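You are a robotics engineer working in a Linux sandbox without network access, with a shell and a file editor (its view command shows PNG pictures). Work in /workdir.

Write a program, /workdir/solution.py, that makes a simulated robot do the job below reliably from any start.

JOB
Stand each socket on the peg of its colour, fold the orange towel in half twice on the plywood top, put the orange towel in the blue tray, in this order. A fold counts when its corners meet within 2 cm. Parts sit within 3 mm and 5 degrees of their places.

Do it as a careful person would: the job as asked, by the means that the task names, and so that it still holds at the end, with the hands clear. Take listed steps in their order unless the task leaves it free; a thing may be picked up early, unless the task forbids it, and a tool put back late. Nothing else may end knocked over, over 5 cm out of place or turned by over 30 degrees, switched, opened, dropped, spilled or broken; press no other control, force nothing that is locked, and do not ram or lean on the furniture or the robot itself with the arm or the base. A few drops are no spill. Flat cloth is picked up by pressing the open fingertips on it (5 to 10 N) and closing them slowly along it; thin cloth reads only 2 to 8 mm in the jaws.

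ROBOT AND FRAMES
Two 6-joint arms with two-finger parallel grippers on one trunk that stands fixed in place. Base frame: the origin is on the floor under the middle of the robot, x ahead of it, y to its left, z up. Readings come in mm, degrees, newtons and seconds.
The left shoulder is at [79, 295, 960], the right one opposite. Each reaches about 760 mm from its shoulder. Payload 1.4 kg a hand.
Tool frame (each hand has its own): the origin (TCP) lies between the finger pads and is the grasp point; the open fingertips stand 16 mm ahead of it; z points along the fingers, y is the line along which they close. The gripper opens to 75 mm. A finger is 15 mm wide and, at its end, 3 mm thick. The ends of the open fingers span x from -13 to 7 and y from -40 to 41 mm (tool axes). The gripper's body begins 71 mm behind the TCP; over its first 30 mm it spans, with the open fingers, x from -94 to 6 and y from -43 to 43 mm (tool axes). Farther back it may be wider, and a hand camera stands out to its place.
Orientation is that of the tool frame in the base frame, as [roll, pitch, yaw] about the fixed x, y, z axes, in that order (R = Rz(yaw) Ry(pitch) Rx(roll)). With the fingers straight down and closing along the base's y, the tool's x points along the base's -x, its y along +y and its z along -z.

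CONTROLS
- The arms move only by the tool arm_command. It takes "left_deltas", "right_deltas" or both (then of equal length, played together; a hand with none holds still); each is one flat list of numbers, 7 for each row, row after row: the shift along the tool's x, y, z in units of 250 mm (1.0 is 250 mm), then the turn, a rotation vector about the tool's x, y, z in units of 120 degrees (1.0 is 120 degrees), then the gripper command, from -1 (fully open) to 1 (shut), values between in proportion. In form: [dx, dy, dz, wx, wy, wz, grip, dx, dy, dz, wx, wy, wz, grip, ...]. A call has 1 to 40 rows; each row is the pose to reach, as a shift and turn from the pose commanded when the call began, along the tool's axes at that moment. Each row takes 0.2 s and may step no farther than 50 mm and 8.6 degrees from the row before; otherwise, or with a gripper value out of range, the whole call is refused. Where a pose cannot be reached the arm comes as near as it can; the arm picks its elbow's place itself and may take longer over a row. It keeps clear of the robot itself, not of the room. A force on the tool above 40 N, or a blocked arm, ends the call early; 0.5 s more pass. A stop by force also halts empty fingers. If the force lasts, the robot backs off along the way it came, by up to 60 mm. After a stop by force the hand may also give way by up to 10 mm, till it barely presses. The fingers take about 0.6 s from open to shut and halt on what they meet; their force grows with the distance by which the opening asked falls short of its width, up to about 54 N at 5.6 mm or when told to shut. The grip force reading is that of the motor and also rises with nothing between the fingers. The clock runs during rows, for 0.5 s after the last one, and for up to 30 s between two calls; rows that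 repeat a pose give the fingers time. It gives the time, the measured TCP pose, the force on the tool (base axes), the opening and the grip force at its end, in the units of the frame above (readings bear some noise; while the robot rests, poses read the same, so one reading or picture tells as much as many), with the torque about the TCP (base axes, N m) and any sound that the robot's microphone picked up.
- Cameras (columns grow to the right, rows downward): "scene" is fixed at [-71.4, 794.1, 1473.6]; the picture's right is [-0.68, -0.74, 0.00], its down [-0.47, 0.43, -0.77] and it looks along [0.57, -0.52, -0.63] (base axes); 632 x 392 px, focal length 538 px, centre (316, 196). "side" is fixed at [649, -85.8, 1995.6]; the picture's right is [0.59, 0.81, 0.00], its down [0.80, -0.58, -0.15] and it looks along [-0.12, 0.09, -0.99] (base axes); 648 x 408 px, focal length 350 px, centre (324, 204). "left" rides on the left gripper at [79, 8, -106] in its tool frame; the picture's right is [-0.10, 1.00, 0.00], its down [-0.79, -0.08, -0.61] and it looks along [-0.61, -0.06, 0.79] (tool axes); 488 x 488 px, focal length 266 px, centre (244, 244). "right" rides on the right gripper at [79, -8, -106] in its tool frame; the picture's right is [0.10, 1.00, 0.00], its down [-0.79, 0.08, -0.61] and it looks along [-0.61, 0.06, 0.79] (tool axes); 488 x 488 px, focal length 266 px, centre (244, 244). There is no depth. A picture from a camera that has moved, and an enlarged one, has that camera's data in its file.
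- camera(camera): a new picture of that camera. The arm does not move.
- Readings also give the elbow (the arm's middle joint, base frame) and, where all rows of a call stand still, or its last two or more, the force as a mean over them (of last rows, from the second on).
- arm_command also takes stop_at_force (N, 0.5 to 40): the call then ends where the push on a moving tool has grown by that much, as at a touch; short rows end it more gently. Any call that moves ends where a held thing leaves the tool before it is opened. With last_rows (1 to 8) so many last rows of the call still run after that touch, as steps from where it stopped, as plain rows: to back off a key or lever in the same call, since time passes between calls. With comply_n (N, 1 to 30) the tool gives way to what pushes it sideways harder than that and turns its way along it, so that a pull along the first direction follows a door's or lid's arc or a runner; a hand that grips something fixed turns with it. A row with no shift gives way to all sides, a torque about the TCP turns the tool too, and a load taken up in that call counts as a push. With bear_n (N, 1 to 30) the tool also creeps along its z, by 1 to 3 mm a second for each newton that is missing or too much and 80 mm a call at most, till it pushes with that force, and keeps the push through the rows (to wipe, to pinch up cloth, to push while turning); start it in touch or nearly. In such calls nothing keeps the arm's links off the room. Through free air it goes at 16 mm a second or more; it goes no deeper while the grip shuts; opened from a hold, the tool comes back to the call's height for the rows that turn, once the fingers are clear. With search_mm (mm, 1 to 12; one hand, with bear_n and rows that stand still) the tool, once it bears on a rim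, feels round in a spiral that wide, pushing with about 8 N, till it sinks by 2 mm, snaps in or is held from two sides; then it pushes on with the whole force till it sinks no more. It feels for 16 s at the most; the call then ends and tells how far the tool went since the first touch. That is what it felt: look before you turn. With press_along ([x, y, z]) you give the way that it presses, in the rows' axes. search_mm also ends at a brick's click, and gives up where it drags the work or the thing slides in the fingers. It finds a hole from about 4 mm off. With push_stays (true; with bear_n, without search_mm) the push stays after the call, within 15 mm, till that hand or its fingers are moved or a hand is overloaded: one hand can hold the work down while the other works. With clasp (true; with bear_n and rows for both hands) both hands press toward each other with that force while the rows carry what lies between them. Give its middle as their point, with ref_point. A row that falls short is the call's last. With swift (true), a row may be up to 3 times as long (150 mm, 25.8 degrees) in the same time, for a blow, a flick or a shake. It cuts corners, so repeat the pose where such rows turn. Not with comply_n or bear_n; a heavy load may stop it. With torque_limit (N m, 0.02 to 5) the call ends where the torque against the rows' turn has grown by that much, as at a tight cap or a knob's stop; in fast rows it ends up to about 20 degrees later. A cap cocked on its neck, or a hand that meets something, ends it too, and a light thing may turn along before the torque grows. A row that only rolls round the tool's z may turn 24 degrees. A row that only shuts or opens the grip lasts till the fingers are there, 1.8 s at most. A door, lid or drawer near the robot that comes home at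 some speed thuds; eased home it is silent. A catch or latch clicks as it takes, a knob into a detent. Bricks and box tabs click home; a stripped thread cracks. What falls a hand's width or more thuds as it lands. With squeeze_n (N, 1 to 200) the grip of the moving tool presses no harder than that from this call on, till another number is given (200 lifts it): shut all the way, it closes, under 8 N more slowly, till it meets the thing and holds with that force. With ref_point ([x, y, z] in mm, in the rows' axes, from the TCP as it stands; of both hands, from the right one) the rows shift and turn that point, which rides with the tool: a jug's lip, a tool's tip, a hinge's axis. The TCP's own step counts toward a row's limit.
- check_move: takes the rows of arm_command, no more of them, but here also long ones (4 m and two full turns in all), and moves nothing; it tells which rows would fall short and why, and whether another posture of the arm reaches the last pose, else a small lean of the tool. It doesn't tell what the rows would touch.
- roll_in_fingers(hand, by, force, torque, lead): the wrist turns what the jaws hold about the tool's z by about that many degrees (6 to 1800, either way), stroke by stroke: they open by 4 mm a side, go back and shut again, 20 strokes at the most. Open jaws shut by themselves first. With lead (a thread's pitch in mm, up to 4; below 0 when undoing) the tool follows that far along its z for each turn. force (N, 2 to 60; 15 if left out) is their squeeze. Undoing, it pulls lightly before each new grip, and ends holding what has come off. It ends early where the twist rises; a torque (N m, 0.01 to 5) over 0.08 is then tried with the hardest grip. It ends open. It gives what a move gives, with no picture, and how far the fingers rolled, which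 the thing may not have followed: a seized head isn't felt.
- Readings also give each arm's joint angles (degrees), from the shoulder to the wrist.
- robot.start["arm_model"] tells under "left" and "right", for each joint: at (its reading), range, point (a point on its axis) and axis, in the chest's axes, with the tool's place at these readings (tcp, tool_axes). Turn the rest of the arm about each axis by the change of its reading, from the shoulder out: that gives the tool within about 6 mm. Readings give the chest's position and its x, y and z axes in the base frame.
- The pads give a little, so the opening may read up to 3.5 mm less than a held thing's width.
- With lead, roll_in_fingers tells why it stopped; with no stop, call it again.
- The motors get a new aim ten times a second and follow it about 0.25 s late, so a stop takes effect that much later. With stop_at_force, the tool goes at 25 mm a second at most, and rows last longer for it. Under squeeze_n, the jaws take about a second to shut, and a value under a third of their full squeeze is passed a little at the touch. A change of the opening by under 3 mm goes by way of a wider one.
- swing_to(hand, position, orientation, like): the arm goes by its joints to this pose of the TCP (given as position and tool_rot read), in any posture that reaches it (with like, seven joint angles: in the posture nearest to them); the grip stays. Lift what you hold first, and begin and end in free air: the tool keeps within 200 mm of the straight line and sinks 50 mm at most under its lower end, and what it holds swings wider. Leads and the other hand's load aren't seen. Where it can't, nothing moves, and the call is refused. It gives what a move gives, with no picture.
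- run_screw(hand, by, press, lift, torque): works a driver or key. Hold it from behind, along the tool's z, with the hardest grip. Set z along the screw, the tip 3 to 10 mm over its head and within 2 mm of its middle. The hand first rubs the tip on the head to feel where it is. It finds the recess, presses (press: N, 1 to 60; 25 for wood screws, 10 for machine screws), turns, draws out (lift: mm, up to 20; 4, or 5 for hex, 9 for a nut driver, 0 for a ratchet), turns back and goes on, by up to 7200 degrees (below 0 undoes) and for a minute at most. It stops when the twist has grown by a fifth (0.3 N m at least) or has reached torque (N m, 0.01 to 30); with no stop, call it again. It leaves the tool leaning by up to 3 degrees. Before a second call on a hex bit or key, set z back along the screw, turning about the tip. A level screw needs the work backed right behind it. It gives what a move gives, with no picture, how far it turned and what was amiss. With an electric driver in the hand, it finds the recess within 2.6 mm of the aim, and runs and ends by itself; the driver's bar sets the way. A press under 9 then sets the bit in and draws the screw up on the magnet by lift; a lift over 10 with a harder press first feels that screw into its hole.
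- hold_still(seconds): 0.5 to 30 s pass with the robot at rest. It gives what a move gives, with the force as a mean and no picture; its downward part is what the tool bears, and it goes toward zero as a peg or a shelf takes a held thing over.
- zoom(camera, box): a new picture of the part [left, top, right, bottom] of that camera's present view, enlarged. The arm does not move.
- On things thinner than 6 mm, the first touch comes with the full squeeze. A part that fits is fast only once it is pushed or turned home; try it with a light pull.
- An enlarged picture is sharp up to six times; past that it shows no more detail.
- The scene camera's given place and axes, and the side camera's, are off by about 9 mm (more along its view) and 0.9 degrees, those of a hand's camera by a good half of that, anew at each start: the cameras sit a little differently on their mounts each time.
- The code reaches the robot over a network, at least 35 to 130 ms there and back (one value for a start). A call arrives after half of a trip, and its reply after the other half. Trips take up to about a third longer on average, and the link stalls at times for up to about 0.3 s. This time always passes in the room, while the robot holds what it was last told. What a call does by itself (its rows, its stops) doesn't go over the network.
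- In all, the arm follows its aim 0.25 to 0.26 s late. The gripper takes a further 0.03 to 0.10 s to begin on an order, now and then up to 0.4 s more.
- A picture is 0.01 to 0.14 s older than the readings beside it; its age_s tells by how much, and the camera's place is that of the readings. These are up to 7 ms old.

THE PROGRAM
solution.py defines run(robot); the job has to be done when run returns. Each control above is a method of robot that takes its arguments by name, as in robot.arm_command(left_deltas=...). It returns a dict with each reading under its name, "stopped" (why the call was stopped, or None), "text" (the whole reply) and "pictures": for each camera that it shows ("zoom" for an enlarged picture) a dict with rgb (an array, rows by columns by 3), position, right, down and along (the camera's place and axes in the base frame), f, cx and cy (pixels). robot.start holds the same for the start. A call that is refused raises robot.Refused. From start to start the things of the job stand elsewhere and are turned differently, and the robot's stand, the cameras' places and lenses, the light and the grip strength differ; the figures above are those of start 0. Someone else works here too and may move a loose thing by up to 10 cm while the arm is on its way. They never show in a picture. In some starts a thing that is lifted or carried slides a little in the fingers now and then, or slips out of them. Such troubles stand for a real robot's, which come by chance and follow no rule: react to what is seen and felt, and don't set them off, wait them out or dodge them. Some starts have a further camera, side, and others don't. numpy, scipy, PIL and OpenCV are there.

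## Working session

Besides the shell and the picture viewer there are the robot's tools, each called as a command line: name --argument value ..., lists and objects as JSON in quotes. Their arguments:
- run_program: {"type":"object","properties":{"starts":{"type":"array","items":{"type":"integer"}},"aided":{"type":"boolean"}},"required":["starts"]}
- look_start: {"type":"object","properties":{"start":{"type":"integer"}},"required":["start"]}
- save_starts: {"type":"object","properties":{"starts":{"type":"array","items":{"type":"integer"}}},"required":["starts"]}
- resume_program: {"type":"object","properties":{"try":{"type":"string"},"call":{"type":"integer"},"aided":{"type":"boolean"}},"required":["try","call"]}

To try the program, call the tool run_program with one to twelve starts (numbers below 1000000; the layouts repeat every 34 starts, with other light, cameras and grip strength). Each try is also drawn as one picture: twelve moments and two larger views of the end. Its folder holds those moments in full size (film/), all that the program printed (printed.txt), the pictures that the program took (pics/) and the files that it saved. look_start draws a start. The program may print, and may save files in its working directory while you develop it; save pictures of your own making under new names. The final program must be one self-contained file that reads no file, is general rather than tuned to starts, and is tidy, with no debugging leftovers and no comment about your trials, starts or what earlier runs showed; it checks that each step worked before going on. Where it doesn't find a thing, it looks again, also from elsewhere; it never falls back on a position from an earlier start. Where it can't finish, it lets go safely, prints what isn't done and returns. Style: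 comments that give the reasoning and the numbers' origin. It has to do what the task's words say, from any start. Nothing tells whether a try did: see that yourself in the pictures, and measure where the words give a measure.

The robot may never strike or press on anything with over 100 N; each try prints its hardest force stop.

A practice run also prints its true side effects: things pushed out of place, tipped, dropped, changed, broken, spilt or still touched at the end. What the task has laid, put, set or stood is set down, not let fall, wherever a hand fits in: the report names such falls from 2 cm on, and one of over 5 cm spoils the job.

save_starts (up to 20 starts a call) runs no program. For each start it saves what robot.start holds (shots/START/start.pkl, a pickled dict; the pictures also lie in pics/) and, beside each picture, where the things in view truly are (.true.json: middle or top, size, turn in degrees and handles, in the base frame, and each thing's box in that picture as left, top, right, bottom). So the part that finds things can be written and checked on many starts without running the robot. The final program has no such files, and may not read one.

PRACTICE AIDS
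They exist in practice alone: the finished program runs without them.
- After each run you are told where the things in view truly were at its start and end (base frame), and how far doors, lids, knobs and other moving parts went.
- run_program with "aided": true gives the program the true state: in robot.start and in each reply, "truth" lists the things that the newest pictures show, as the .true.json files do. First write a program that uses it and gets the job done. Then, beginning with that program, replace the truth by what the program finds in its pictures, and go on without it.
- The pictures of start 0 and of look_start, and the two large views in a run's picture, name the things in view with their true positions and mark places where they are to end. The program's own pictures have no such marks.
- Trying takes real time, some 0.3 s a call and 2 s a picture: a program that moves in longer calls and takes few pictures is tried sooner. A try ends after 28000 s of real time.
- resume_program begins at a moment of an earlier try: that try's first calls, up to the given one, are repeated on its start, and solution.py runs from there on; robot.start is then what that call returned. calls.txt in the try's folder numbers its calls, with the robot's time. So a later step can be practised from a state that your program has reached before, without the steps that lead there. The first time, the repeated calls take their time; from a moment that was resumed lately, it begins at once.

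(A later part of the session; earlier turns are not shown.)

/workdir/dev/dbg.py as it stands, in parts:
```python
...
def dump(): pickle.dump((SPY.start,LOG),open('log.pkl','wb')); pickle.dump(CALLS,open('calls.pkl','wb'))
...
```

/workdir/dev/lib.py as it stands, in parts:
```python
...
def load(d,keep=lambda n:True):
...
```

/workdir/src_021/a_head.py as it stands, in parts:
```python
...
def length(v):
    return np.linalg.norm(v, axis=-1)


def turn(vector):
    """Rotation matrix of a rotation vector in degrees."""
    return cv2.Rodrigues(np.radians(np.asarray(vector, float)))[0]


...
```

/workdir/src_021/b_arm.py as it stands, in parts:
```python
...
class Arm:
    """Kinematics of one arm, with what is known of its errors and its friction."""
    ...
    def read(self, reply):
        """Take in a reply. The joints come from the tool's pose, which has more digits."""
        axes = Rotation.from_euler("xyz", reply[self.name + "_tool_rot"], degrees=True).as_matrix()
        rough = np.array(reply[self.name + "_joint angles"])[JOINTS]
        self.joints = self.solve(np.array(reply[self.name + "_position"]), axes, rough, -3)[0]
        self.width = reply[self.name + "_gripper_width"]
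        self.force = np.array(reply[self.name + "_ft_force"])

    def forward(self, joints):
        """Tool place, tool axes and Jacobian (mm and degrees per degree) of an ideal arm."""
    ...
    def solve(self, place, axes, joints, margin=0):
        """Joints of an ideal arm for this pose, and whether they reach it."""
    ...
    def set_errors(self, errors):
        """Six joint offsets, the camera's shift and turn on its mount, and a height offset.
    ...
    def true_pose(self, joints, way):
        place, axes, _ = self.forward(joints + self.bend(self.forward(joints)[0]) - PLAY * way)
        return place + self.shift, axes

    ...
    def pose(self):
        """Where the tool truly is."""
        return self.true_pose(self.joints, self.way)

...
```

```bash
cd /workdir && head -12 runs/021_start151/out.txt | cut -c1-250; python3 - <<'E'
import pickle,numpy as np
C=pickle.load(open('runs/021_start151/calls.pkl','rb'))
for n,k,kw,r in C[:45]:
    if k=='arm_command': print(n,len(kw.get('left_deltas',[]))//7,r['left_position'],r['left_ft_force'],r['left_joint angles'],r['left_elbow'],r['stopped'] and 'STOP')
E
cat dev/sh.py | head -40; grep -c "passed its limit" runs/01[4-9]*/out.txt runs/02*/out.txt | grep -v ":0"
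```

```text
3 {'bias': 9, 'tilt2': 4.1, 'bad': 14}
  [15 row 9 (left hand): the force on the tool passed its limit at 40 N (the readings are from after the stop)]
16 swinging 4.79
26 rail [7, 6, 7, 5, 7] [ 0.   0.1 -0.3  8.3 -1.3 -0.4  1.6  0.2 -0.8  0.1  0.  -0.  -0.4] 2.25
  [40 row 11 (left hand): the force on the tool passed its limit at 40 N (the readings are from after the stop)]
41 swinging 1.61
51 rail [7, 6, 7, 7, 7] [-0.  -0.  -0.4  9.  -1.7 -0.1  0.9 -0.1 -1.7  0.   0.4 -0.1 -0.4] 1.74
55 survey 1 {} {0: (23, 1.0), 2: (23, 1.0), 4: (20, 1.0), 5: (22, 0.9), 3: (21, 1.0), 1: (20, 1.0), 6: (20, 1.0)}
62 orange held 20.2 [-3.   0.8  0.2] 1.0
65   hover [ 0.6 -0.1  0.4] [ 0.6 -0.1] 0.82 0 [-0.3  0.2 20.8]
66   down [-2.4  0.7 -1.7] [1.3 1.1 0.7]
69   seat [-3.4  1.6 -0.2] 1.0 [  0.    0.2 747. ]
1 13 [279.3, 329.8, 969.7] [3.5, 1.0, 2.1] [-7.7, -15.5, 0.0, 119.5, 61.1, 88.2, -7.2] [10.1, 292.8, 1214.0] None
3 3 [279.0, 329.7, 969.3] [2.3, 0.6, 0.8] [-7.7, -15.5, 0.0, 119.6, 61.1, 88.2, -7.2] [10.1, 292.8, 1214.0] None
4 24 [452.4, -9.3, 899.9] [-6.7, 5.2, -3.0] [38.2, 56.2, 0.0, 39.1, 71.8, 89.6, -1.0] [248.0, 151.9, 1107.0] None
6 6 [421.0, -26.1, 873.0] [5.5, -4.3, 0.7] [42.0, 51.2, 0.0, 54.4, 62.5, 94.3, 17.3] [228.0, 149.0, 1124.9] None
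9 13 [468.0, 281.4, 969.3] [-3.0, 0.0, -0.5] [2.7, 26.2, 0.0, 73.9, 64.9, 90.1, -0.4] [197.0, 294.1, 1197.2] None
11 6 [511.6, 282.8, 963.6] [-8.1, 0.3, -2.9] [2.1, 38.3, 0.0, 56.3, 70.6, 89.7, 0.1] [244.1, 293.0, 1167.0] None
13 9 [561.6, 264.9, 898.2] [-6.5, 1.2, -3.2] [7.6, 54.6, 0.0, 43.1, 70.6, 91.1, -40.3] [293.2, 269.1, 1113.1] None
15 16 [608.7, 275.6, 855.4] [-4.0, 0.4, -3.5] [3.2, 63.3, 0.0, 36.5, 60.1, 90.6, -5.7] [315.0, 285.8, 1079.0] STOP
19 11 [559.9, 354.1, 874.2] [6.9, 0.5, 1.1] [-7.9, 41.7, 0.0, 72.6, 42.4, 78.4, -24.9] [254.0, 327.1, 1157.1] None
21 8 [554.1, 194.1, 852.7] [-5.4, 1.7, 0.1] [13.7, 44.0, 0.0, 73.6, 39.6, 101.3, 25.0] [257.0, 251.9, 1150.0] None
23 9 [425.4, 173.6, 891.1] [4.3, -1.3, 0.1] [21.8, 18.0, 0.0, 104.4, 38.1, 104.4, 33.1] [154.2, 262.0, 1211.0] None
25 11 [449.1, 400.4, 895.1] [-0.2, -0.2, -0.5] [-17.2, 19.5, 0.0, 101.7, 37.6, 75.0, -33.5] [162.9, 332.1, 1208.7] None
28 3 [449.2, 400.7, 895.1] [-2.4, -1.8, 0.2] [-17.3, 19.6, 0.0, 101.7, 37.6, 75.0, -33.6] [162.9, 332.1, 1208.7] None
29 22 [464.6, -17.6, 904.5] [-6.6, 5.7, -3.2] [38.3, 57.3, 0.0, 36.1, 70.6, 90.3, -0.8] [249.9, 150.1, 1102.1] None
31 6 [415.1, -20.4, 873.7] [3.7, -2.5, 1.4] [42.0, 52.0, 0.0, 52.7, 65.8, 94.3, 17.1] [230.0, 147.0, 1122.1] None
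34 14 [465.5, 284.6, 966.7] [-4.5, 0.8, -0.3] [2.2, 26.1, 0.0, 74.6, 64.7, 90.1, -0.5] [196.1, 294.9, 1196.9] None
36 7 [512.5, 282.4, 964.6] [-5.2, -1.0, -1.7] [2.1, 38.5, 0.0, 55.8, 70.7, 89.8, 0.0] [244.1, 293.0, 1166.9] None
38 9 [562.2, 265.1, 903.6] [-8.6, 1.9, -3.1] [7.4, 54.0, 0.0, 42.9, 70.8, 90.7, -40.0] [292.1, 269.9, 1115.0] None
40 16 [619.5, 279.9, 880.4] [6.2, -0.6, -0.6] [1.6, 61.5, 0.0, 35.0, 59.6, 90.5, 8.4] [312.0, 292.9, 1086.0] STOP
44 11 [555.8, 354.4, 867.9] [3.5, 1.3, 0.7] [-7.8, 41.2, 0.0, 74.8, 40.8, 79.0, -24.7] [252.0, 326.1, 1159.0] None
# usage: sh.py cols scale run:sel ...   (sel: python slice/list on the logged views)
exec(open('/workdir/dev/lib.py').read())
import sys
ims=[]
for a in sys.argv[3:]:
    d,sel=a.split('=')
    L=pickle.load(open(glob.glob(f'/workdir/runs/{d}/log.pkl')[0],'rb'))[1]
    if sel[0]=='n':
        lo,hi=map(int,sel[1:].split('-')); L=[l for l in L if lo<=l['n']<=hi]
    else: L=[L[i] for i in eval(f'np.r_[{sel}]')]
    for l in L:
        im=np.ascontiguousarray(l['picture']['rgb'][:,:,::-1]); 
        if im.shape[1]>488: im=cv2.resize(im,None,fx=488/im.shape[1],fy=488/im.shape[1],interpolation=cv2.INTER_AREA)
        cv2.putText(im,f"{d[4:]} {l['n']}",(3,20),0,.7,(0,255,255),2); ims.append(im)
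tile(ims,int(sys.argv[1]),sc=float(sys.argv[2]))
runs/015_start90/out.txt:1
runs/015_start91/out.txt:1
runs/015_start92/out.txt:1
runs/016_start98/out.txt:1
runs/017_start117/out.txt:1
runs/021_start151/out.txt:2
```

```bash
cd /workdir && grep -B1 -A1 "passed its limit" runs/015_start9[012]/out.txt runs/016_start98/out.txt runs/017_start117/out.txt | cut -c1-200; python3 dev/sh.py 5 0.6 021_start151=n2-26; python3 - <<'E'
import pickle,numpy as np
C=pickle.load(open('/workdir/runs/021_start151/calls.pkl','rb'))
for n,k,kw,r in C:
    if n in(15,40): print(r['text'][:900])
E
```

```text
runs/015_start90/out.txt-259 scoop0 [-2.8  0.3  0.9] [ 0.1 -0.7  4.1] True
runs/015_start90/out.txt:  [261 row 8 (right hand): the force on the tool passed its limit at 40 N (the readings are from after the stop)]
runs/015_start90/out.txt-261 scoop1 [0.4 5.6 1.9] [ 0.  -0.4 -0.5]
--
runs/015_start91/out.txt-296 GAP slid [-203  -10   22] [-164 -228    2] [-90 -56   1] [606 178 736] 0.45 779.0
runs/015_start91/out.txt:  [297 row 2 (right hand): the force on the tool passed its limit at 40 N (the readings are from after the stop)]
runs/015_start91/out.txt-298   pinch right 0.0
--
runs/015_start92/out.txt-248 scoop0 [ 3.  -0.2  0.2] [0.5 1.5 3.5] True
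runs/015_start92/out.txt:  [250 row 10 (right hand): the force on the tool passed its limit at 40 N (the readings are from after the stop)]
runs/015_start92/out.txt-250 scoop1 [ 4.2 12.2  0.1] [ 3.2 -0.1 -0.7]
--
runs/016_start98/out.txt-369   w 3.1
runs/016_start98/out.txt:  [374 row 16 (right hand): the force on the tool passed its limit at 40 N (the readings are from after the stop)]
runs/016_start98/out.txt-383 tray [ -5.4   8.4 -15. ] [263.5 266.1   0. ] 0.64
--
runs/017_start117/out.txt-14 swinging 2.05
runs/017_start117/out.txt:  [17 row 5 (left hand): the force on the tool passed its limit at 40 N (the readings are from after the stop)]
runs/017_start117/out.txt-18 swinging 2.06
t: 21.8
left_position: [608.7, 275.6, 855.4]
left_tool_rot: [177.4, 20.0, 170.8]
left_ft_force: [-4.0, 0.4, -3.5]
left_torque: [-0.01, -0.09, 0.02]
left_gripper_width: 74.9
left_grip_force: 0.1
left_joint angles: [3.2, 63.3, 0.0, 36.5, 60.1, 90.6, -5.7]
left_elbow: [315.0, 285.8, 1079.0]
right_position: [279.5, -330.3, 968.3]
right_tool_rot: [-179.9, 14.9, -180.0]
right_ft_force: [0.4, -0.4, 0.7]
right_torque: [-0.01, -0.04, 0.0]
right_gripper_width: 74.9
right_grip_force: 0.0
right_joint angles: [-7.7, -15.3, 0.0, 119.7, 60.8, 88.1, -7.5]
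right_elbow: [11.0, -293.0, 1215.1]
left joints allow a turn about the tool's z of: [110.0, -120.0]
chest position: [-0.2, -0.1, 960.0]
chest axes: [[1.0, 0.0001, 0.0001], [-0.0001, 1.0, 0.0001], [-0.0001, -0.0001, 1.0]]
stops so far: 1, the hardest at 40 N
stopped in row 9 (left hand): the force on the tool passed its limit at 40 N (the readings are f
t: 53.1
left_position: [619.5, 279.9, 880.4]
left_tool_rot: [-176.8, 23.7, -172.4]
left_ft_force: [6.2, -0.6, -0.6]
left_torque: [0.04, -0.05, -0.04]
left_gripper_width: 74.9
left_grip_force: 0.0
left_joint angles: [1.6, 61.5, 0.0, 35.0, 59.6, 90.5, 8.4]
left_elbow: [312.0, 292.9, 1086.0]
right_position: [279.5, -330.3, 968.3]
right_tool_rot: [-179.9, 14.9, -180.0]
right_ft_force: [0.6, 0.0, 0.8]
right_torque: [0.01, -0.03, -0.02]
right_gripper_width: 74.9
right_grip_force: 0.2
right_joint angles: [-7.8, -15.3, 0.0, 119.7, 60.8, 88.1, -7.5]
right_elbow: [11.0, -293.0, 1215.1]
left joints allow a turn about the tool's z of: [130.0, -110.0]
chest position: [-0.1, -0.1, 960.0]
chest axes: [[1.0, 0.0, 0.0], [0.0, 1.0, 0.0], [0.0, 0.0, 1.0]]
stops so far: 2, the hardest at 40 N
stopped in row 11 (left hand): the force on the tool passed its limit at 40 N (the readings are from after the stop)
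```

View /workdir/view/a.png

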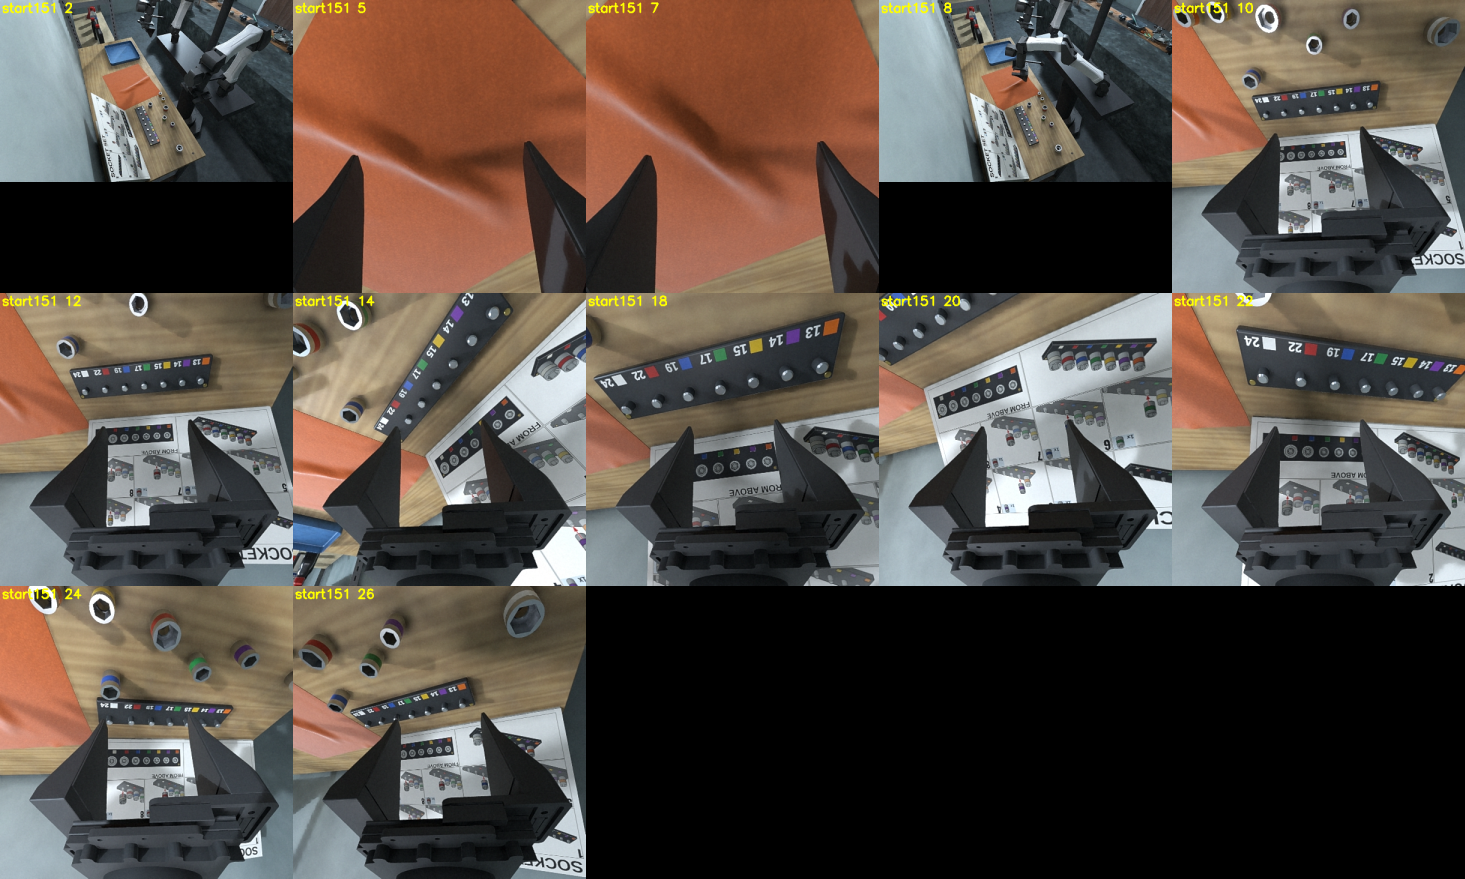

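View /workdir/runs/021_start151/film.png

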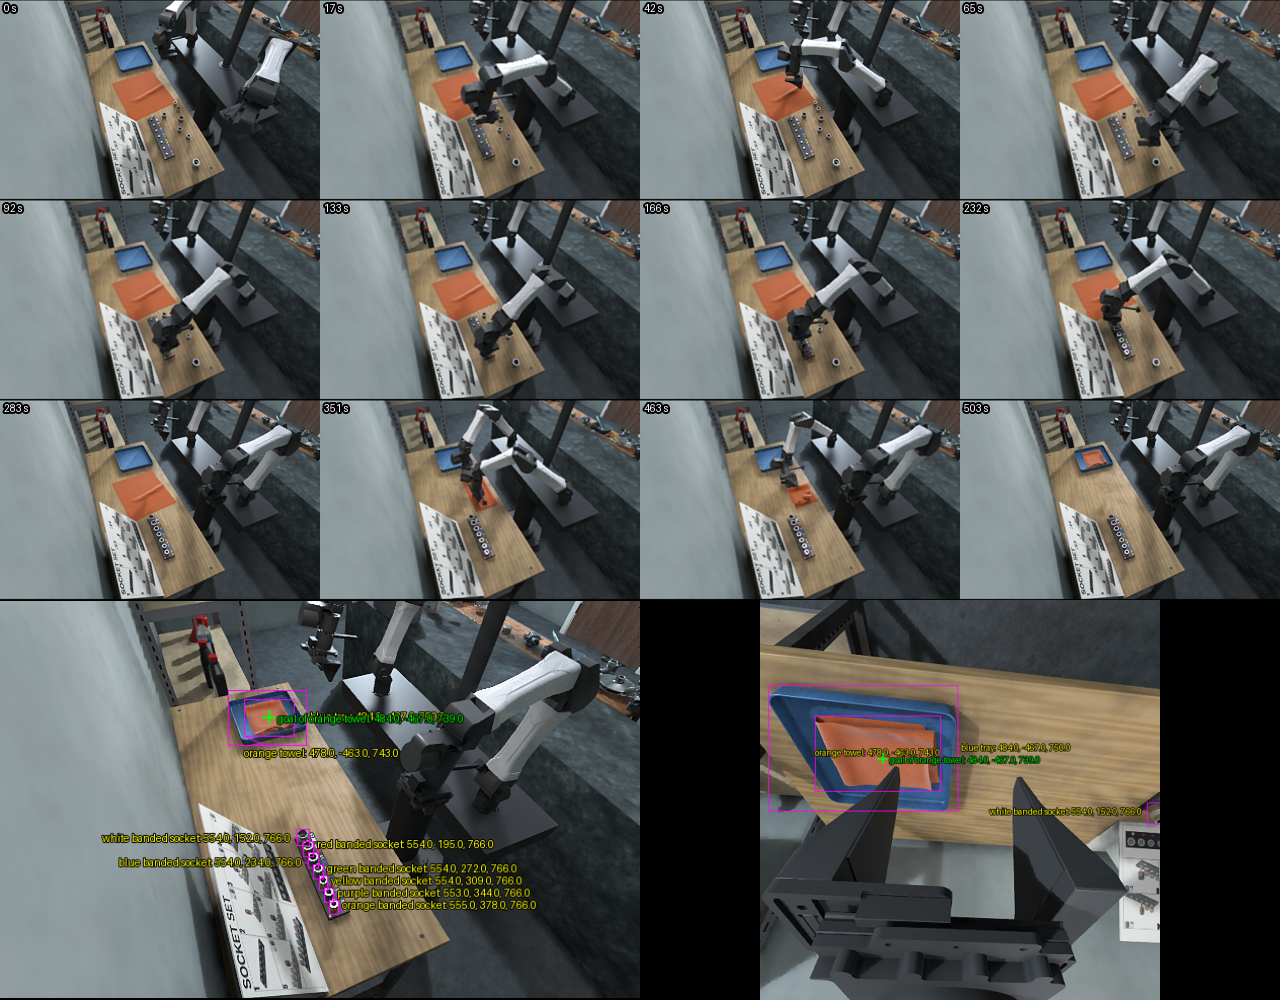

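```bash
cd /workdir && cat dev/lib.py | head -40; python3 - <<'E'
import json,glob
seen=set()
for f in sorted(glob.glob('shots/*/pics/*.true.json')):
    s=f.split('/')[1]
    J=json.load(open(f)); J=J if isinstance(J,list) else J.get('things',J)
    T=[t for t in J if t['name']=='plywood top']; L=[t for t in J if 'leaflet' in t['name']]
    if T and L and s not in seen:
        seen.add(s); l=L[0]; print(s,T[0]['top'],{k:v for k,v in l.items() if k not in('name','box')})
E
```

```text
import glob,pickle,json,os
exec(''.join(open(f).read() for f in sorted(glob.glob('/workdir/src/[a-y]_*.py'))))
np.set_printoptions(precision=2,suppress=True,linewidth=200)
def truth(n):
    th={}
    for f in glob.glob(f'/workdir/shots/{n%34}/pics/*.true.json'):
        for t in json.load(open(f))['things']: th[t['name']]=t
    return th
def tile(ims,cols,fn='/workdir/view/a.png',sc=1):
    ims=[cv2.resize(i,None,fx=sc,fy=sc,interpolation=cv2.INTER_AREA if sc<1 else cv2.INTER_CUBIC) for i in ims]
    H=max(i.shape[0] for i in ims); W=max(i.shape[1] for i in ims)
    ims=[np.pad(i,((0,H-i.shape[0]),(0,W-i.shape[1]),(0,0))) for i in ims]
    while len(ims)%cols: ims.append(ims[0]*0)
    cv2.imwrite(fn,np.vstack([np.hstack(ims[i:i+cols]) for i in range(0,len(ims),cols)]))
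def bgr(v): return np.ascontiguousarray(v.rgb[:,:,::-1].astype(np.uint8))
def dot(im,u,c=(0,255,0),r=1):
    for p in np.reshape(u,(-1,2)):
        if np.abs(p).max()<5000: cv2.circle(im,(int(round(p[0])),int(round(p[1]))),r,c,-1)
def oldviews(d):
    out=[]
    for t,r,c in pickle.load(open(d+'/log.pkl','rb')):
        if t.startswith('move'): last=r; cmd=c
        elif t in('cam','zoom'):
            for k,p in r['pictures'].items():
                if k!='zoom': h=k
                v=View(p); v.reading=last; v.cmd=cmd; v.hand=h; v.zoom=k=='zoom'; out.append(v)
    return out
def load(d,keep=lambda n:True):
    start,L=pickle.load(open(glob.glob(f'/workdir/runs/{d}/log.pkl')[0],'rb'))
    arms={n:Arm(start,n) for n in('left','right')}; out=[]
    for l in L:
        if not keep(l['n']): continue
        a=arms.get(l['arm'])
        if a: a.joints,a.way=l['joints'],l['way']; a.set_errors(np.r_[l['errors'],0][:13])
        v=View(l['picture'],a); v.l=l; v.n=l['n']; out.append(v)
    return start,arms,out
0 [580.0, -20.0, 735.0] {'centre': [705.0, 391.0, 868.0], 'size': [420.0, 193.0, 265.0], 'yaw': -89.0, 'tilt': 0, 'foot_top_z': [735.0, 1000.0]}
11 [480.0, 30.0, 735.0] {'centre': [624.0, 443.0, 868.0], 'size': [420.0, 193.0, 265.0], 'yaw': -91.0, 'tilt': 0, 'foot_top_z': [735.0, 1000.0]}
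14 [580.0, -70.0, 735.0] {'centre': [734.0, 335.0, 868.0], 'size': [420.0, 193.0, 265.0], 'yaw': -90.0, 'tilt': 0, 'foot_top_z': [735.0, 1000.0]}
19 [480.0, -20.0, 735.0] {'centre': [621.0, 391.0, 868.0], 'size': [420.0, 193.0, 265.0], 'yaw': -92.0, 'tilt': 0, 'foot_top_z': [735.0, 1000.0]}
20 [480.0, -20.0, 735.0] {'centre': [634.0, 385.0, 868.0], 'size': [420.0, 193.0, 265.0], 'yaw': -90.0, 'tilt': 0, 'foot_top_z': [735.0, 1000.0]}
21 [580.0, 30.0, 735.0] {'centre': [724.0, 439.0, 868.0], 'size': [420.0, 193.0, 265.0], 'yaw': -92.0, 'tilt': 0, 'foot_top_z': [735.0, 1000.0]}
22 [530.0, -70.0, 735.0] {'centre': [666.0, 337.0, 868.0], 'size': [420.0, 193.0, 265.0], 'yaw': -92.0, 'tilt': 0, 'foot_top_z': [735.0, 1000.0]}
23 [530.0, 30.0, 735.0] {'centre': [667.0, 441.0, 868.0], 'size': [420.0, 193.0, 265.0], 'yaw': -91.0, 'tilt': 0, 'foot_top_z': [735.0, 1000.0]}
25 [480.0, 30.0, 735.0] {'centre': [634.0, 435.0, 868.0], 'size': [420.0, 193.0, 265.0], 'yaw': -90.0, 'tilt': 0, 'foot_top_z': [735.0, 1000.0]}
29 [480.0, -20.0, 735.0] {'centre': [614.0, 394.0, 868.0], 'size': [420.0, 193.0, 265.0], 'yaw': -91.0, 'tilt': 0, 'foot_top_z': [735.0, 1000.0]}
32 [530.0, -20.0, 735.0] {'centre': [684.0, 385.0, 868.0], 'size': [420.0, 193.0, 265.0], 'yaw': -90.0, 'tilt': 0, 'foot_top_z': [735.0, 1000.0]}
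5 [580.0, -20.0, 735.0] {'centre': [715.0, 392.0, 868.0], 'size': [420.0, 193.0, 265.0], 'yaw': -91.0, 'tilt': 0, 'foot_top_z': [735.0, 1000.0]}
7 [580.0, -120.0, 735.0] {'centre': [691.0, 292.0, 868.0], 'size': [420.0, 193.0, 265.0], 'yaw': -91.0, 'tilt': 0, 'foot_top_z': [735.0, 1000.0]}
8 [580.0, -20.0, 735.0] {'centre': [734.0, 385.0, 868.0], 'size': [420.0, 193.0, 265.0], 'yaw': -90.0, 'tilt': 0, 'foot_top_z': [735.0, 1000.0]}
9 [530.0, 80.0, 735.0] {'centre': [684.0, 485.0, 868.0], 'size': [420.0, 193.0, 265.0], 'yaw': -90.0, 'tilt': 0, 'foot_top_z': [735.0, 1000.0]}
```

```bash
cd /workdir && cat > dev/lf.py <<'E'
exec(open('/workdir/dev/lib.py').read())
import sys
BODY=np.array([[-94,y,z] for y in(-60,60) for z in(-71,-115)]+[[x,y,16] for x in(-13,7) for y in(-41,41)])
def clear(place,axes,pegx,off=41):
    p=place+BODY@axes.T
    return ((pegx+off+(p[:,2]-735)*134/265-p[:,0])*265/297).min()
if __name__=='__main__':
  for d in sorted(glob.glob('runs/%s_*'%sys.argv[1])):
    start,L=pickle.load(open(d+'/log.pkl','rb')); C=pickle.load(open(d+'/calls.pkl','rb'))
    a=Arm(start,'left'); E=[l for l in L if l['arm']=='left']; a.set_errors(E[-1]['errors']); ncal=[l['n'] for l in E if l['errors'].any()][0]
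    tr=E[-1]['truth']; pegx=tr['plywood top']['top'][0]-26; lf=tr.get('socket set leaflet'); off=lf['centre'][0]-96-pegx if lf else None
    out=[];post=[]
    for n,k,kw,r in C:
        if k=='arm_command' and 'left_deltas' in kw:
            a.read(r); p,ax=a.pose()
            if p[1]>tr['plywood top']['top'][1]+130: (out if n<ncal-1 else post).append((int(clear(p,ax,pegx)),n))
    print(d[5:],pegx,off,a.errors[3:6],[c for c,n in out][-9:],sorted(post)[:3])
E
python3 dev/lf.py 021; python3 dev/lf.py 018
```

```text
021_start148 554.0 69.0 [-1.93 -0.22  2.36] [242, 210, 211, 125, 127, 115, 115, 244, 242] [(28, 42), (28, 43), (29, 58)]
021_start149 504.0 77.0 [ 4.48 -0.37  0.49] [196, 151, 152, 83, 72, 68, 80, 210, 181] [(13, 107), (14, 106), (23, 105)]
021_start150 554.0 84.0 [0.16 2.24 2.25] [361, 213, 193, 112, 104, 97, 94, 226, 222] [(28, 125), (29, 295), (29, 296)]
021_start151 554.0 84.0 [ 9.04 -1.69 -0.13] [169, 183, 141, 55, 21, 62, 62, 192, 167] [(26, 80), (27, 81), (33, 67)]
021_start152 504.0 53.0 [0.01 0.82 5.47] [317, 186, 188, 107, 109, 96, 98, 225, 222] [(28, 41), (28, 42), (28, 57)]
021_start153 554.0 84.0 [-0.13  0.08  0.31] [364, 206, 196, 112, 122, 112, 101, 224, 240] [(25, 57), (26, 56), (28, 43)]
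021_start154 504.0 84.0 [ 2.21 -1.73 -1.34] [313, 184, 178, 92, 104, 96, 86, 211, 224] [(24, 41), (24, 42), (25, 54)]
021_start155 454.0 71.0 [ 0.26  2.36 -1.4 ] [275, 169, 180, 94, 98, 94, 78, 207, 220] [(18, 136), (19, 135), (22, 113)]
021_start156 454.0 84.0 [-0.15  1.06 -2.07] [275, 205, 194, 107, 112, 105, 91, 220, 235] [(-7, 98), (-6, 97), (6, 96)]
021_start157 554.0 74.0 [ 4.22 -0.94 -0.5 ] [361, 190, 159, 79, 84, 81, 69, 191, 208] [(29, 56), (30, 55), (34, 41)]
021_start158 504.0 66.0 [ 3.26  0.45 -0.57] [313, 178, 171, 90, 84, 81, 82, 213, 201] [(26, 131), (27, 116), (27, 130)]
021_start159 504.0 67.0 [ 1.65 -1.72  0.62] [317, 204, 168, 85, 95, 86, 77, 201, 213] [(25, 64), (26, 63), (26, 78)]
018_start136 554.0 55.0 [0.19 0.74 3.53] [362, 226, 191, 110, 112, 102, 100, 225, 228] [(29, 56), (29, 57), (31, 133)]
018_start137 604.0 72.0 [-2.99 -0.04 -2.62] [407, 209, 198, 118, 114, 109, 93, 216, 241] [(19, 280), (20, 279), (21, 42)]
018_start138 604.0 57.0 [ 0.35 -0.04  1.67] [289, 188, 187, 110, 123, 103, 94, 219, 229] [(24, 47), (25, 46), (28, 61)]
018_start139 504.0 96.0 [ 1.54 -0.68  2.  ] [202, 178, 183, 104, 106, 96, 92, 221, 218] [(-61, 235), (-60, 233), (-59, 236)]
018_start140 604.0 84.0 [-3.39  0.09 -0.2 ] [408, 196, 208, 132, 126, 122, 108, 234, 250] [(20, 41), (20, 42), (22, 224)]
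018_start141 554.0 66.0 [ 2.64 -1.33  2.76] [362, 197, 179, 97, 99, 91, 91, 218, 215] [(7, 98), (8, 97), (19, 94)]
018_start142 604.0 76.0 [-0.59 -0.56  5.12] [408, 193, 188, 120, 112, 84, 95, 222, 205] [(28, 117), (28, 118), (29, 100)]
018_start143 554.0 42.0 [ 0.89 -1.43  0.87] [365, 190, 187, 114, 102, 92, 107, 239, 209] [(5, 245), (7, 243), (13, 246)]
018_start144 554.0 84.0 [ 0.79 -0.36 -0.65] [361, 190, 187, 104, 106, 98, 92, 217, 225] [(27, 309), (27, 310), (29, 287)]
018_start145 504.0 84.0 [ 0.28  1.58 -2.18] [315, 181, 173, 94, 103, 103, 74, 193, 236] [(21, 39), (21, 40), (21, 54)]
018_start146 554.0 84.0 [ 2.99  1.28 -2.08] [357, 188, 185, 95, 99, 96, 88, 211, 222] [(18, 109), (19, 108), (28, 119)]
018_start147 454.0 74.0 [ 2.15 -0.56 -2.6 ] [267, 194, 176, 96, 110, 102, 85, 207, 233] [(21, 260), (21, 261), (22, 58)]
```

```bash
cd /workdir && cat > /tmp/q.py <<'E'
__name__='x'
exec(open('/workdir/dev/lf.py').read())
for d,ns in(('runs/021_start151',(15,40)),('runs/017_start117',(17,))):
    start,L=pickle.load(open(d+'/log.pkl','rb')); C=pickle.load(open(d+'/calls.pkl','rb'))
    a=Arm(start,'left'); E=[l for l in L if l['arm']=='left']; a.set_errors(E[-1]['errors']); tr=E[-1]['truth']; pegx=tr['plywood top']['top'][0]-26; print(a.errors,pegx,tr.get('socket set leaflet'))
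    for n,k,kw,r in C:
        if n in ns:
            p,ax,_=a.forward(a.joints); j=a.joints
            for i,row in enumerate(np.reshape(kw['left_deltas'],(-1,7))):
                P=p+ax@row[:3]*250; A=ax@turn(row[3:6]*120); j=a.solve(P,A,j,-3)[0]; tp=a.true_pose(j,0)
                print(n,i+1,P.round(),j.round(),tp[0].round(),int(clear(*tp,pegx,84)),(tp[0]+BODY@tp[1].T)[:4].max(0).round())
            print(r['stopped'],r['left_position']); print(r['text'][850:])
        if k=='arm_command': a.read(r)
E
python3 /tmp/q.py
```

```text
[-0.   -0.03 -0.37  9.04 -1.69 -0.13  0.87 -0.07 -1.67  0.01  0.4  -0.05 -0.39] 554.0 {'name': 'socket set leaflet', 'centre': [734.0, 335.0, 868.0], 'size': [420.0, 193.0, 265.0], 'yaw': -90.0, 'tilt': 0, 'foot_top_z': [735.0, 1000.0]}
15 1 [561. 271. 897.] [  7.  55.  42.  71.  91. -38.] [550. 296. 889.] 88 [ 655.  275. 1010.]
15 2 [561. 271. 897.] [  6.  56.  41.  72.  91. -34.] [549. 296. 890.] 88 [ 656.  284. 1010.]
15 3 [561. 270. 898.] [  6.  57.  38.  73.  90. -28.] [548. 296. 890.] 87 [ 657.  297. 1011.]
15 4 [560. 272. 898.] [  5.  58.  36.  75.  90. -22.] [548. 297. 891.] 88 [ 656.  311. 1012.]
15 5 [560. 274. 899.] [  4.  59.  34.  76.  90. -16.] [548. 298. 892.] 90 [ 654.  325. 1013.]
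15 6 [559. 275. 899.] [  4.  60.  32.  77.  90. -11.] [547. 299. 893.] 93 [ 650.  338. 1014.]
15 7 [559. 277. 900.] [ 3. 61. 30. 78. 89. -5.] [547. 300. 894.] 97 [ 645.  351. 1015.]
15 8 [559. 279. 900.] [ 2. 61. 30. 78. 89.  1.] [546. 301. 895.] 103 [ 639.  364. 1016.]
15 9 [559. 280. 902.] [ 1. 61. 30. 78. 89.  7.] [546. 303. 897.] 103 [ 642.  376. 1018.]
15 10 [562. 282. 910.] [ 1. 59. 32. 77. 89. 12.] [550. 304. 904.] 102 [ 649.  387. 1027.]
15 11 [562. 284. 910.] [-0. 58. 33. 76. 89. 18.] [549. 305. 904.] 99 [ 653.  397. 1027.]
15 12 [561. 285. 911.] [-1. 57. 35. 76. 89. 24.] [549. 306. 905.] 96 [ 655.  406. 1027.]
15 13 [561. 287. 911.] [-2. 56. 37. 75. 88. 29.] [549. 308. 905.] 95 [ 656.  413. 1027.]
15 14 [560. 289. 912.] [-2. 55. 40. 74. 88. 35.] [549. 309. 905.] 95 [ 655.  420. 1026.]
15 15 [560. 290. 912.] [-3. 54. 41. 73. 88. 39.] [549. 310. 906.] 96 [ 654.  424. 1026.]
15 16 [560. 290. 912.] [-3. 53. 42. 72. 88. 41.] [548. 310. 906.] 97 [ 654.  425. 1025.]
stopped in row 9 (left hand): the force on the tool passed its limit at 40 N (the readings are from after the stop); the commanded pose is now the measured one [608.7, 275.6, 855.4]
 tool passed its limit at 40 N (the readings are from after the stop); the commanded pose is now the measured one
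40 1 [562. 272. 903.] [  6.  54.  42.  71.  91. -37.] [550. 297. 895.] 92 [ 655.  278. 1017.]
40 2 [562. 273. 903.] [  6.  55.  41.  72.  91. -33.] [550. 298. 895.] 91 [ 656.  287. 1017.]
40 3 [561. 274. 903.] [  5.  56.  38.  73.  91. -27.] [549. 299. 896.] 90 [ 656.  301. 1017.]
40 4 [561. 274. 903.] [  5.  58.  36.  75.  90. -22.] [548. 299. 896.] 91 [ 655.  314. 1017.]
40 5 [560. 275. 903.] [  4.  59.  34.  76.  90. -16.] [548. 299. 897.] 93 [ 653.  327. 1018.]
40 6 [560. 276. 903.] [  3.  59.  32.  77.  89. -10.] [547. 300. 897.] 96 [ 649.  341. 1019.]
40 7 [559. 278. 903.] [ 3. 60. 31. 77. 89. -4.] [547. 301. 898.] 100 [ 644.  353. 1019.]
40 8 [559. 279. 904.] [ 2. 60. 31. 78. 89.  1.] [546. 302. 898.] 105 [ 638.  366. 1019.]
40 9 [558. 281. 904.] [ 1. 60. 31. 78. 89.  7.] [546. 303. 898.] 104 [ 642.  377. 1020.]
40 10 [562. 283. 914.] [ 1. 58. 33. 76. 89. 13.] [550. 305. 907.] 104 [ 648.  388. 1031.]
40 11 [561. 284. 914.] [-0. 57. 34. 76. 89. 18.] [549. 306. 907.] 101 [ 652.  398. 1031.]
40 12 [561. 286. 914.] [-1. 56. 36. 75. 89. 24.] [549. 307. 907.] 99 [ 654.  407. 1031.]
40 13 [560. 288. 914.] [-2. 55. 38. 74. 88. 30.] [549. 308. 908.] 98 [ 655.  415. 1030.]
40 14 [560. 290. 914.] [-2. 54. 40. 73. 88. 35.] [548. 310. 907.] 98 [ 654.  421. 1029.]
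40 15 [559. 291. 914.] [-3. 53. 42. 72. 88. 39.] [548. 310. 907.] 98 [ 653.  425. 1028.]
40 16 [559. 291. 914.] [-3. 53. 43. 72. 88. 41.] [548. 311. 907.] 99 [ 653.  426. 1027.]
stopped in row 11 (left hand): the force on the tool passed its limit at 40 N (the readings are from after the stop); the commanded pose is now the measured one [619.5, 279.9, 880.4]
mit at 40 N (the readings are from after the stop); the commanded pose is now the measured one
[ 0.    0.16 -0.07  8.3  -0.52  1.75  2.79  2.96  7.81 -0.16 -0.43 -0.05  0.33] 554.0 {'name': 'socket set leaflet', 'centre': [734.0, 335.0, 868.0], 'size': [420.0, 193.0, 265.0], 'yaw': -90.0, 'tilt': 0, 'foot_top_z': [735.0, 1000.0]}
17 1 [597. 259. 902.] [  8.  59.  35.  68.  91. -37.] [586. 286. 889.] 70 [ 682.  268. 1022.]
17 2 [595. 260. 902.] [  7.  60.  33.  69.  91. -33.] [585. 287. 890.] 70 [ 682.  276. 1022.]
17 3 [593. 262. 902.] [  7.  61.  30.  71.  92. -27.] [582. 288. 891.] 71 [ 681.  289. 1022.]
17 4 [590. 264. 902.] [  6.  63.  26.  74.  92. -21.] [579. 290. 891.] 74 [ 678.  303. 1022.]
17 5 [588. 266. 902.] [  6.  65.  23.  76.  92. -16.] [577. 291. 892.] 77 [ 674.  316. 1022.]
17 6 [586. 267. 902.] [  5.  66.  20.  78.  92. -12.] [575. 292. 893.] 79 [ 671.  325. 1021.]
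17 7 [584. 268. 902.] [ 5. 67. 19. 79. 92. -7.] [573. 293. 893.] 84 [ 666.  335. 1020.]
17 8 [581. 268. 902.] [ 4. 66. 19. 79. 91. -2.] [570. 292. 893.] 89 [ 659.  346. 1019.]
17 9 [579. 269. 909.] [ 3. 65. 20. 80. 90.  4.] [568. 293. 901.] 96 [ 656.  358. 1027.]
17 10 [577. 271. 916.] [ 2. 64. 20. 80. 90. 10.] [566. 294. 907.] 96 [ 660.  370. 1034.]
17 11 [572. 273. 913.] [ 2. 64. 20. 81. 90. 16.] [562. 296. 905.] 92 [ 661.  381. 1030.]
17 12 [575. 274. 913.] [ 1. 63. 22. 80. 90. 21.] [565. 297. 905.] 88 [ 667.  389. 1031.]
17 13 [573. 276. 913.] [ 0. 62. 26. 79. 89. 24.] [563. 298. 905.] 87 [ 667.  395. 1030.]
17 14 [570. 278. 913.] [-0. 60. 30. 77. 89. 30.] [561. 300. 906.] 87 [ 666.  403. 1029.]
17 15 [568. 279. 913.] [-1. 58. 33. 76. 88. 36.] [558. 301. 906.] 89 [ 664.  411. 1028.]
17 16 [566. 281. 913.] [-2. 57. 36. 75. 88. 39.] [557. 302. 906.] 90 [ 662.  415. 1027.]
17 17 [565. 281. 913.] [-2. 56. 37. 75. 88. 41.] [556. 303. 906.] 91 [ 660.  416. 1026.]
stopped in row 5 (left hand): the force on the tool passed its limit at 40 N (the readings are from after the stop); the commanded pose is now the measured one [601.8, 256.7, 859.4]
passed its limit at 40 N (the readings are from after the stop); the commanded pose is now the measured one
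```

```bash
cd /workdir && cat > /tmp/q.py <<'E'
exec(open('/workdir/dev/lib.py').read())
rows=[]
for d in sorted(glob.glob('runs/01[78]_*')+glob.glob('runs/021_*')):
    try: start,L=pickle.load(open(d+'/log.pkl','rb')); C=pickle.load(open(d+'/calls.pkl','rb'))
    except Exception: continue
    for name in('left','right'):
        a=Arm(start,name); E=[l for l in L if l['arm']==name]
        if not E: continue
        e=E[-1]['errors']
        J=[(r[name+'_joint angles'][4],n,np.round(length(np.array(r[name+'_ft_force'])))) for n,k,kw,r in C if k=='arm_command']
        m=max(J); rows.append((round(m[0]+e[3],1),d[5:],name,round(e[3],1),m))
print(a.limits)
for r in sorted(rows)[::-1][:25]: print(r)
e=np.array([r[3] for r in rows]); print(e.mean(),e.std(),np.sort(e))
E
python3 /tmp/q.py
```

```text
[[-148.  173.]
 [ -88.  118.]
 [   2.  175.]
 [ -88.   88.]
 [   2.  178.]
 [-118.  118.]]
(np.float64(87.3), '021_start150', 'left', np.float64(0.2), (87.1, 271, np.float64(5.0)))
(np.float64(87.1), '021_start157', 'right', np.float64(5.6), (81.5, 160, np.float64(3.0)))
(np.float64(86.0), '021_start156', 'right', np.float64(2.8), (83.2, 194, np.float64(0.0)))
(np.float64(85.3), '018_start143', 'left', np.float64(0.9), (84.4, 226, np.float64(3.0)))
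(np.float64(85.2), '018_start141', 'left', np.float64(2.6), (82.6, 164, np.float64(5.0)))
(np.float64(85.1), '018_start140', 'right', np.float64(3.6), (81.5, 247, np.float64(3.0)))
(np.float64(84.7), '017_start119', 'right', np.float64(2.1), (82.6, 265, np.float64(7.0)))
(np.float64(84.7), '017_start110', 'right', np.float64(3.0), (81.7, 161, np.float64(7.0)))
(np.float64(84.5), '018_start141', 'right', np.float64(5.2), (79.3, 346, np.float64(5.0)))
(np.float64(84.2), '018_start142', 'left', np.float64(-0.6), (84.8, 131, np.float64(3.0)))
(np.float64(84.0), '017_start111', 'right', np.float64(1.3), (82.7, 158, np.float64(7.0)))
(np.float64(83.9), '018_start145', 'right', np.float64(1.5), (82.4, 231, np.float64(5.0)))
(np.float64(83.9), '018_start140', 'left', np.float64(-3.4), (87.3, 158, np.float64(2.0)))
(np.float64(83.8), '021_start159', 'right', np.float64(1.6), (82.2, 249, np.float64(7.0)))
(np.float64(83.7), '017_start113', 'right', np.float64(0.2), (83.5, 289, np.float64(4.0)))
(np.float64(83.6), '018_start136', 'right', np.float64(1.2), (82.4, 307, np.float64(3.0)))
(np.float64(83.4), '018_start138', 'right', np.float64(3.3), (80.1, 519, np.float64(1.0)))
(np.float64(83.2), '017_start132', 'right', np.float64(3.1), (80.1, 220, np.float64(5.0)))
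(np.float64(83.0), '021_start149', 'right', np.float64(0.4), (82.6, 182, np.float64(5.0)))
(np.float64(82.9), '017_start118', 'right', np.float64(-0.2), (83.1, 383, np.float64(4.0)))
(np.float64(82.8), '018_start147', 'right', np.float64(0.2), (82.6, 381, np.float64(8.0)))
(np.float64(82.8), '017_start115', 'right', np.float64(0.6), (82.2, 249, np.float64(7.0)))
(np.float64(82.6), '018_start138', 'left', np.float64(0.3), (82.3, 138, np.float64(5.0)))
(np.float64(82.6), '018_start137', 'right', np.float64(0.6), (82.0, 411, np.float64(5.0)))
(np.float64(82.6), '017_start117', 'right', np.float64(-0.2), (82.8, 281, np.float64(4.0)))
0.9805555555555555 2.40812507109259 [-3.9 -3.8 -3.4 -3.  -2.1 -1.9 -1.5 -1.4 -1.4 -1.3 -1.3 -1.2 -1.  -0.8 -0.7 -0.6 -0.4 -0.2 -0.2 -0.2 -0.2 -0.2 -0.2 -0.2 -0.1  0.   0.1  0.2  0.2  0.2  0.2  0.2  0.3  0.3  0.3  0.3  0.3  0.4  0.6
  0.6  0.8  0.8  0.9  1.2  1.3  1.5  1.5  1.6  1.7  2.   2.1  2.1  2.2  2.2  2.6  2.8  2.9  3.   3.   3.   3.1  3.3  3.3  3.6  3.7  4.2  4.5  4.6  5.2  5.6  8.3  9. ]
```

```bash
cd /workdir && cat > /tmp/q.py <<'E'
exec(open('/workdir/dev/lib.py').read())
rows=[]; errs=[]; short=[]
for d in sorted(glob.glob('runs/01[5678]_*')+glob.glob('runs/021_*')):
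    try: start,L=pickle.load(open(d+'/log.pkl','rb')); C=pickle.load(open(d+'/calls.pkl','rb'))
    except Exception: continue
    for name in('left','right'):
        a=Arm(start,name); E=[l for l in L if l['arm']==name]
        if not E: continue
        e=E[-1]['errors']; errs.append((int(d.split('start')[1])%34,name,d[5:],e[3:6].round(1).tolist()))
        for n,k,kw,r in C:
            if k=='arm_command' and name+'_deltas' in kw:
                j=r[name+'_joint angles']; rows.append((j[4]+e[3],j[4],j[5],j[6],int(d.split('start')[1]),n,a.side))
    for n,k,kw,r in C:
        if 'itself' in r['text'] or 'own' in r['text'].replace('down',''): short.append((d[5:],n,k,r['text'][-300:]))
R=np.array(rows); pickle.dump(R,open('/tmp/R.pkl','wb'))
for lo in range(-120,120,15):
    s=R[(R[:,3]>=lo)&(R[:,3]<lo+15)]
    if len(s): print(lo,len(s),s[np.argsort(-s[:,0])[:4],0],s[s[:,0].argmax()],s[:,1].max())
for e in sorted(errs)[:60]: print(e)
print(len(short)); 
for s in short[:5]: print(s)
E
python3 /tmp/q.py
```

```text
-120 37 [82.77 75.72 71.27 71.07] [  82.77   79.5    89.4  -117.3    95.    274.     -1.  ] 79.5
-105 87 [83.91 78.01 77.2  75.31] [  83.91   87.3    85.   -100.    140.    158.      1.  ] 87.3
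-90 355 [80.11 77.31 75.36 74.91] [ 80.11  80.7   85.2  -86.5  142.   145.     1.  ] 80.7
-75 645 [76.24 75.45 74.96 73.34] [ 76.24  72.5   83.7  -64.9  106.   211.    -1.  ] 79.0
-60 660 [82.56 81.46 81.36 81.26] [ 82.56  80.    60.2  -50.9   98.   335.    -1.  ] 80.0
-45 627 [88.76 85.36 85.06 84.46] [ 88.76  86.2   67.3  -38.5   98.   312.    -1.  ] 86.2
-30 596 [87.26 85.86 85.77 85.34] [ 87.26  87.1   97.   -17.6  150.   271.     1.  ] 87.1
-15 4161 [86.7  86.21 85.35 85.29] [ 86.7  83.1  89.8  -0.8  97.  607.   -1. ] 84.4
0 3552 [85.15 83.44 81.55 81.  ] [ 85.15  81.5   90.2    0.4  140.   247.    -1.  ] 82.9
15 743 [85.47 83.97 83.67 83.37] [ 85.47  82.2   93.8   21.4   95.   182.    -1.  ] 83.0
30 841 [87.11 85.98 85.35 84.82] [ 87.11  81.5   95.3   38.3  157.   160.    -1.  ] 83.2
45 358 [86.25 85.51 84.47 84.42] [ 86.25  80.9   94.2   46.8  107.   237.    -1.  ] 82.8
60 73 [83.79 82.81 81.39 81.31] [ 83.79  82.2  102.4   61.3  159.   249.    -1.  ] 82.6
75 27 [77.15 76.15 67.25 66.95] [ 77.15  76.8   94.6   88.   138.   155.     1.  ] 76.8
90 27 [82.06 74.76 69.09 65.76] [ 82.06  81.9   93.    97.8  150.   180.     1.  ] 81.9
105 3 [54.89 46.79 46.49] [ 54.89  51.9  129.   106.3  146.   195.     1.  ] 51.9
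(0, 'left', '016_start102', [0.2, 0.6, 3.0])
(0, 'left', '018_start136', [0.2, 0.7, 3.5])
(0, 'right', '016_start102', [0.7, 0.2, -3.1])
(0, 'right', '018_start136', [1.2, -0.5, -3.9])
(1, 'left', '016_start103', [-3.1, -0.1, -2.4])
(1, 'left', '018_start137', [-3.0, -0.0, -2.6])
(1, 'right', '016_start103', [0.3, 2.7, 0.3])
(1, 'right', '018_start137', [0.6, 2.7, -0.4])
(2, 'left', '016_start104', [0.3, -0.0, 1.6])
(2, 'left', '018_start138', [0.3, -0.0, 1.7])
(2, 'right', '016_start104', [2.9, 0.3, 4.5])
(2, 'right', '018_start138', [3.3, 0.8, 4.7])
(3, 'left', '016_start105', [1.5, -0.6, 2.2])
(3, 'left', '018_start139', [1.5, -0.7, 2.0])
(3, 'right', '016_start105', [-1.4, 0.3, -2.9])
(3, 'right', '018_start139', [-1.4, -0.0, -3.1])
(4, 'left', '015_start72', [-3.5, 0.2, -0.4])
(4, 'left', '016_start106', [-3.5, -0.0, -0.3])
(4, 'left', '018_start140', [-3.4, 0.1, -0.2])
(4, 'right', '015_start72', [3.7, -2.5, -0.4])
(4, 'right', '016_start106', [3.7, -2.5, -0.6])
(4, 'right', '018_start140', [3.6, -2.9, -0.6])
(5, 'left', '016_start107', [2.6, -1.5, 3.0])
(5, 'left', '018_start141', [2.6, -1.3, 2.8])
(5, 'right', '016_start107', [5.3, -0.7, -2.6])
(5, 'right', '018_start141', [5.2, -0.9, -2.9])
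(6, 'left', '016_start108', [-0.6, -0.9, 5.2])
(6, 'left', '018_start142', [-0.6, -0.6, 5.1])
(6, 'right', '016_start108', [-1.4, 0.4, -1.2])
(6, 'right', '018_start142', [-1.0, 0.5, -0.5])
(7, 'left', '016_start109', [0.9, -1.1, 1.3])
(7, 'left', '018_start143', [0.9, -1.4, 0.9])
(7, 'right', '016_start109', [-1.4, 1.3, 3.3])
(7, 'right', '018_start143', [-1.3, 1.1, 3.2])
(8, 'left', '017_start110', [0.8, -0.4, -1.1])
(8, 'left', '018_start144', [0.8, -0.4, -0.7])
(8, 'right', '017_start110', [3.0, 0.2, 0.9])
(8, 'right', '018_start144', [3.0, 0.5, 0.8])
(9, 'left', '017_start111', [0.3, 1.5, -2.0])
(9, 'left', '018_start145', [0.3, 1.6, -2.2])
(9, 'right', '017_start111', [1.3, -0.2, -2.2])
(9, 'right', '018_start145', [1.5, -0.5, -2.3])
(10, 'left', '017_start112', [2.9, 1.2, -2.1])
(10, 'left', '018_start146', [3.0, 1.3, -2.1])
(10, 'right', '017_start112', [-1.4, -0.1, 0.2])
(10, 'right', '018_start146', [-1.3, -0.3, 0.0])
(11, 'left', '017_start113', [2.2, -0.6, -2.3])
(11, 'left', '018_start147', [2.1, -0.6, -2.6])
(11, 'right', '017_start113', [0.2, 1.2, -1.1])
(11, 'right', '018_start147', [0.2, 1.4, -0.9])
(12, 'left', '017_start114', [-2.1, -0.3, 2.2])
(12, 'left', '021_start148', [-1.9, -0.2, 2.4])
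(12, 'right', '017_start114', [-3.9, 1.2, 1.4])
(12, 'right', '021_start148', [-3.8, 1.1, 1.3])
(13, 'left', '017_start115', [4.6, -0.3, 0.2])
(13, 'left', '021_start149', [4.5, -0.4, 0.5])
(13, 'right', '017_start115', [0.6, -1.9, -3.1])
(13, 'right', '021_start149', [0.4, -1.9, -3.1])
(14, 'left', '017_start116', [0.2, 2.1, 1.6])
(14, 'left', '021_start150', [0.2, 2.2, 2.2])
2160
('015_start72', 5, 'zoom', '2.00 times; it has an f, cx and cy of its own')
('015_start72', 7, 'zoom', '2.00 times; it has an f, cx and cy of its own')
('015_start72', 31, 'zoom', '2.00 times; it has an f, cx and cy of its own')
('015_start72', 39, 'zoom', '2.00 times; it has an f, cx and cy of its own')
('015_start72', 44, 'zoom', '2.00 times; it has an f, cx and cy of its own')
```

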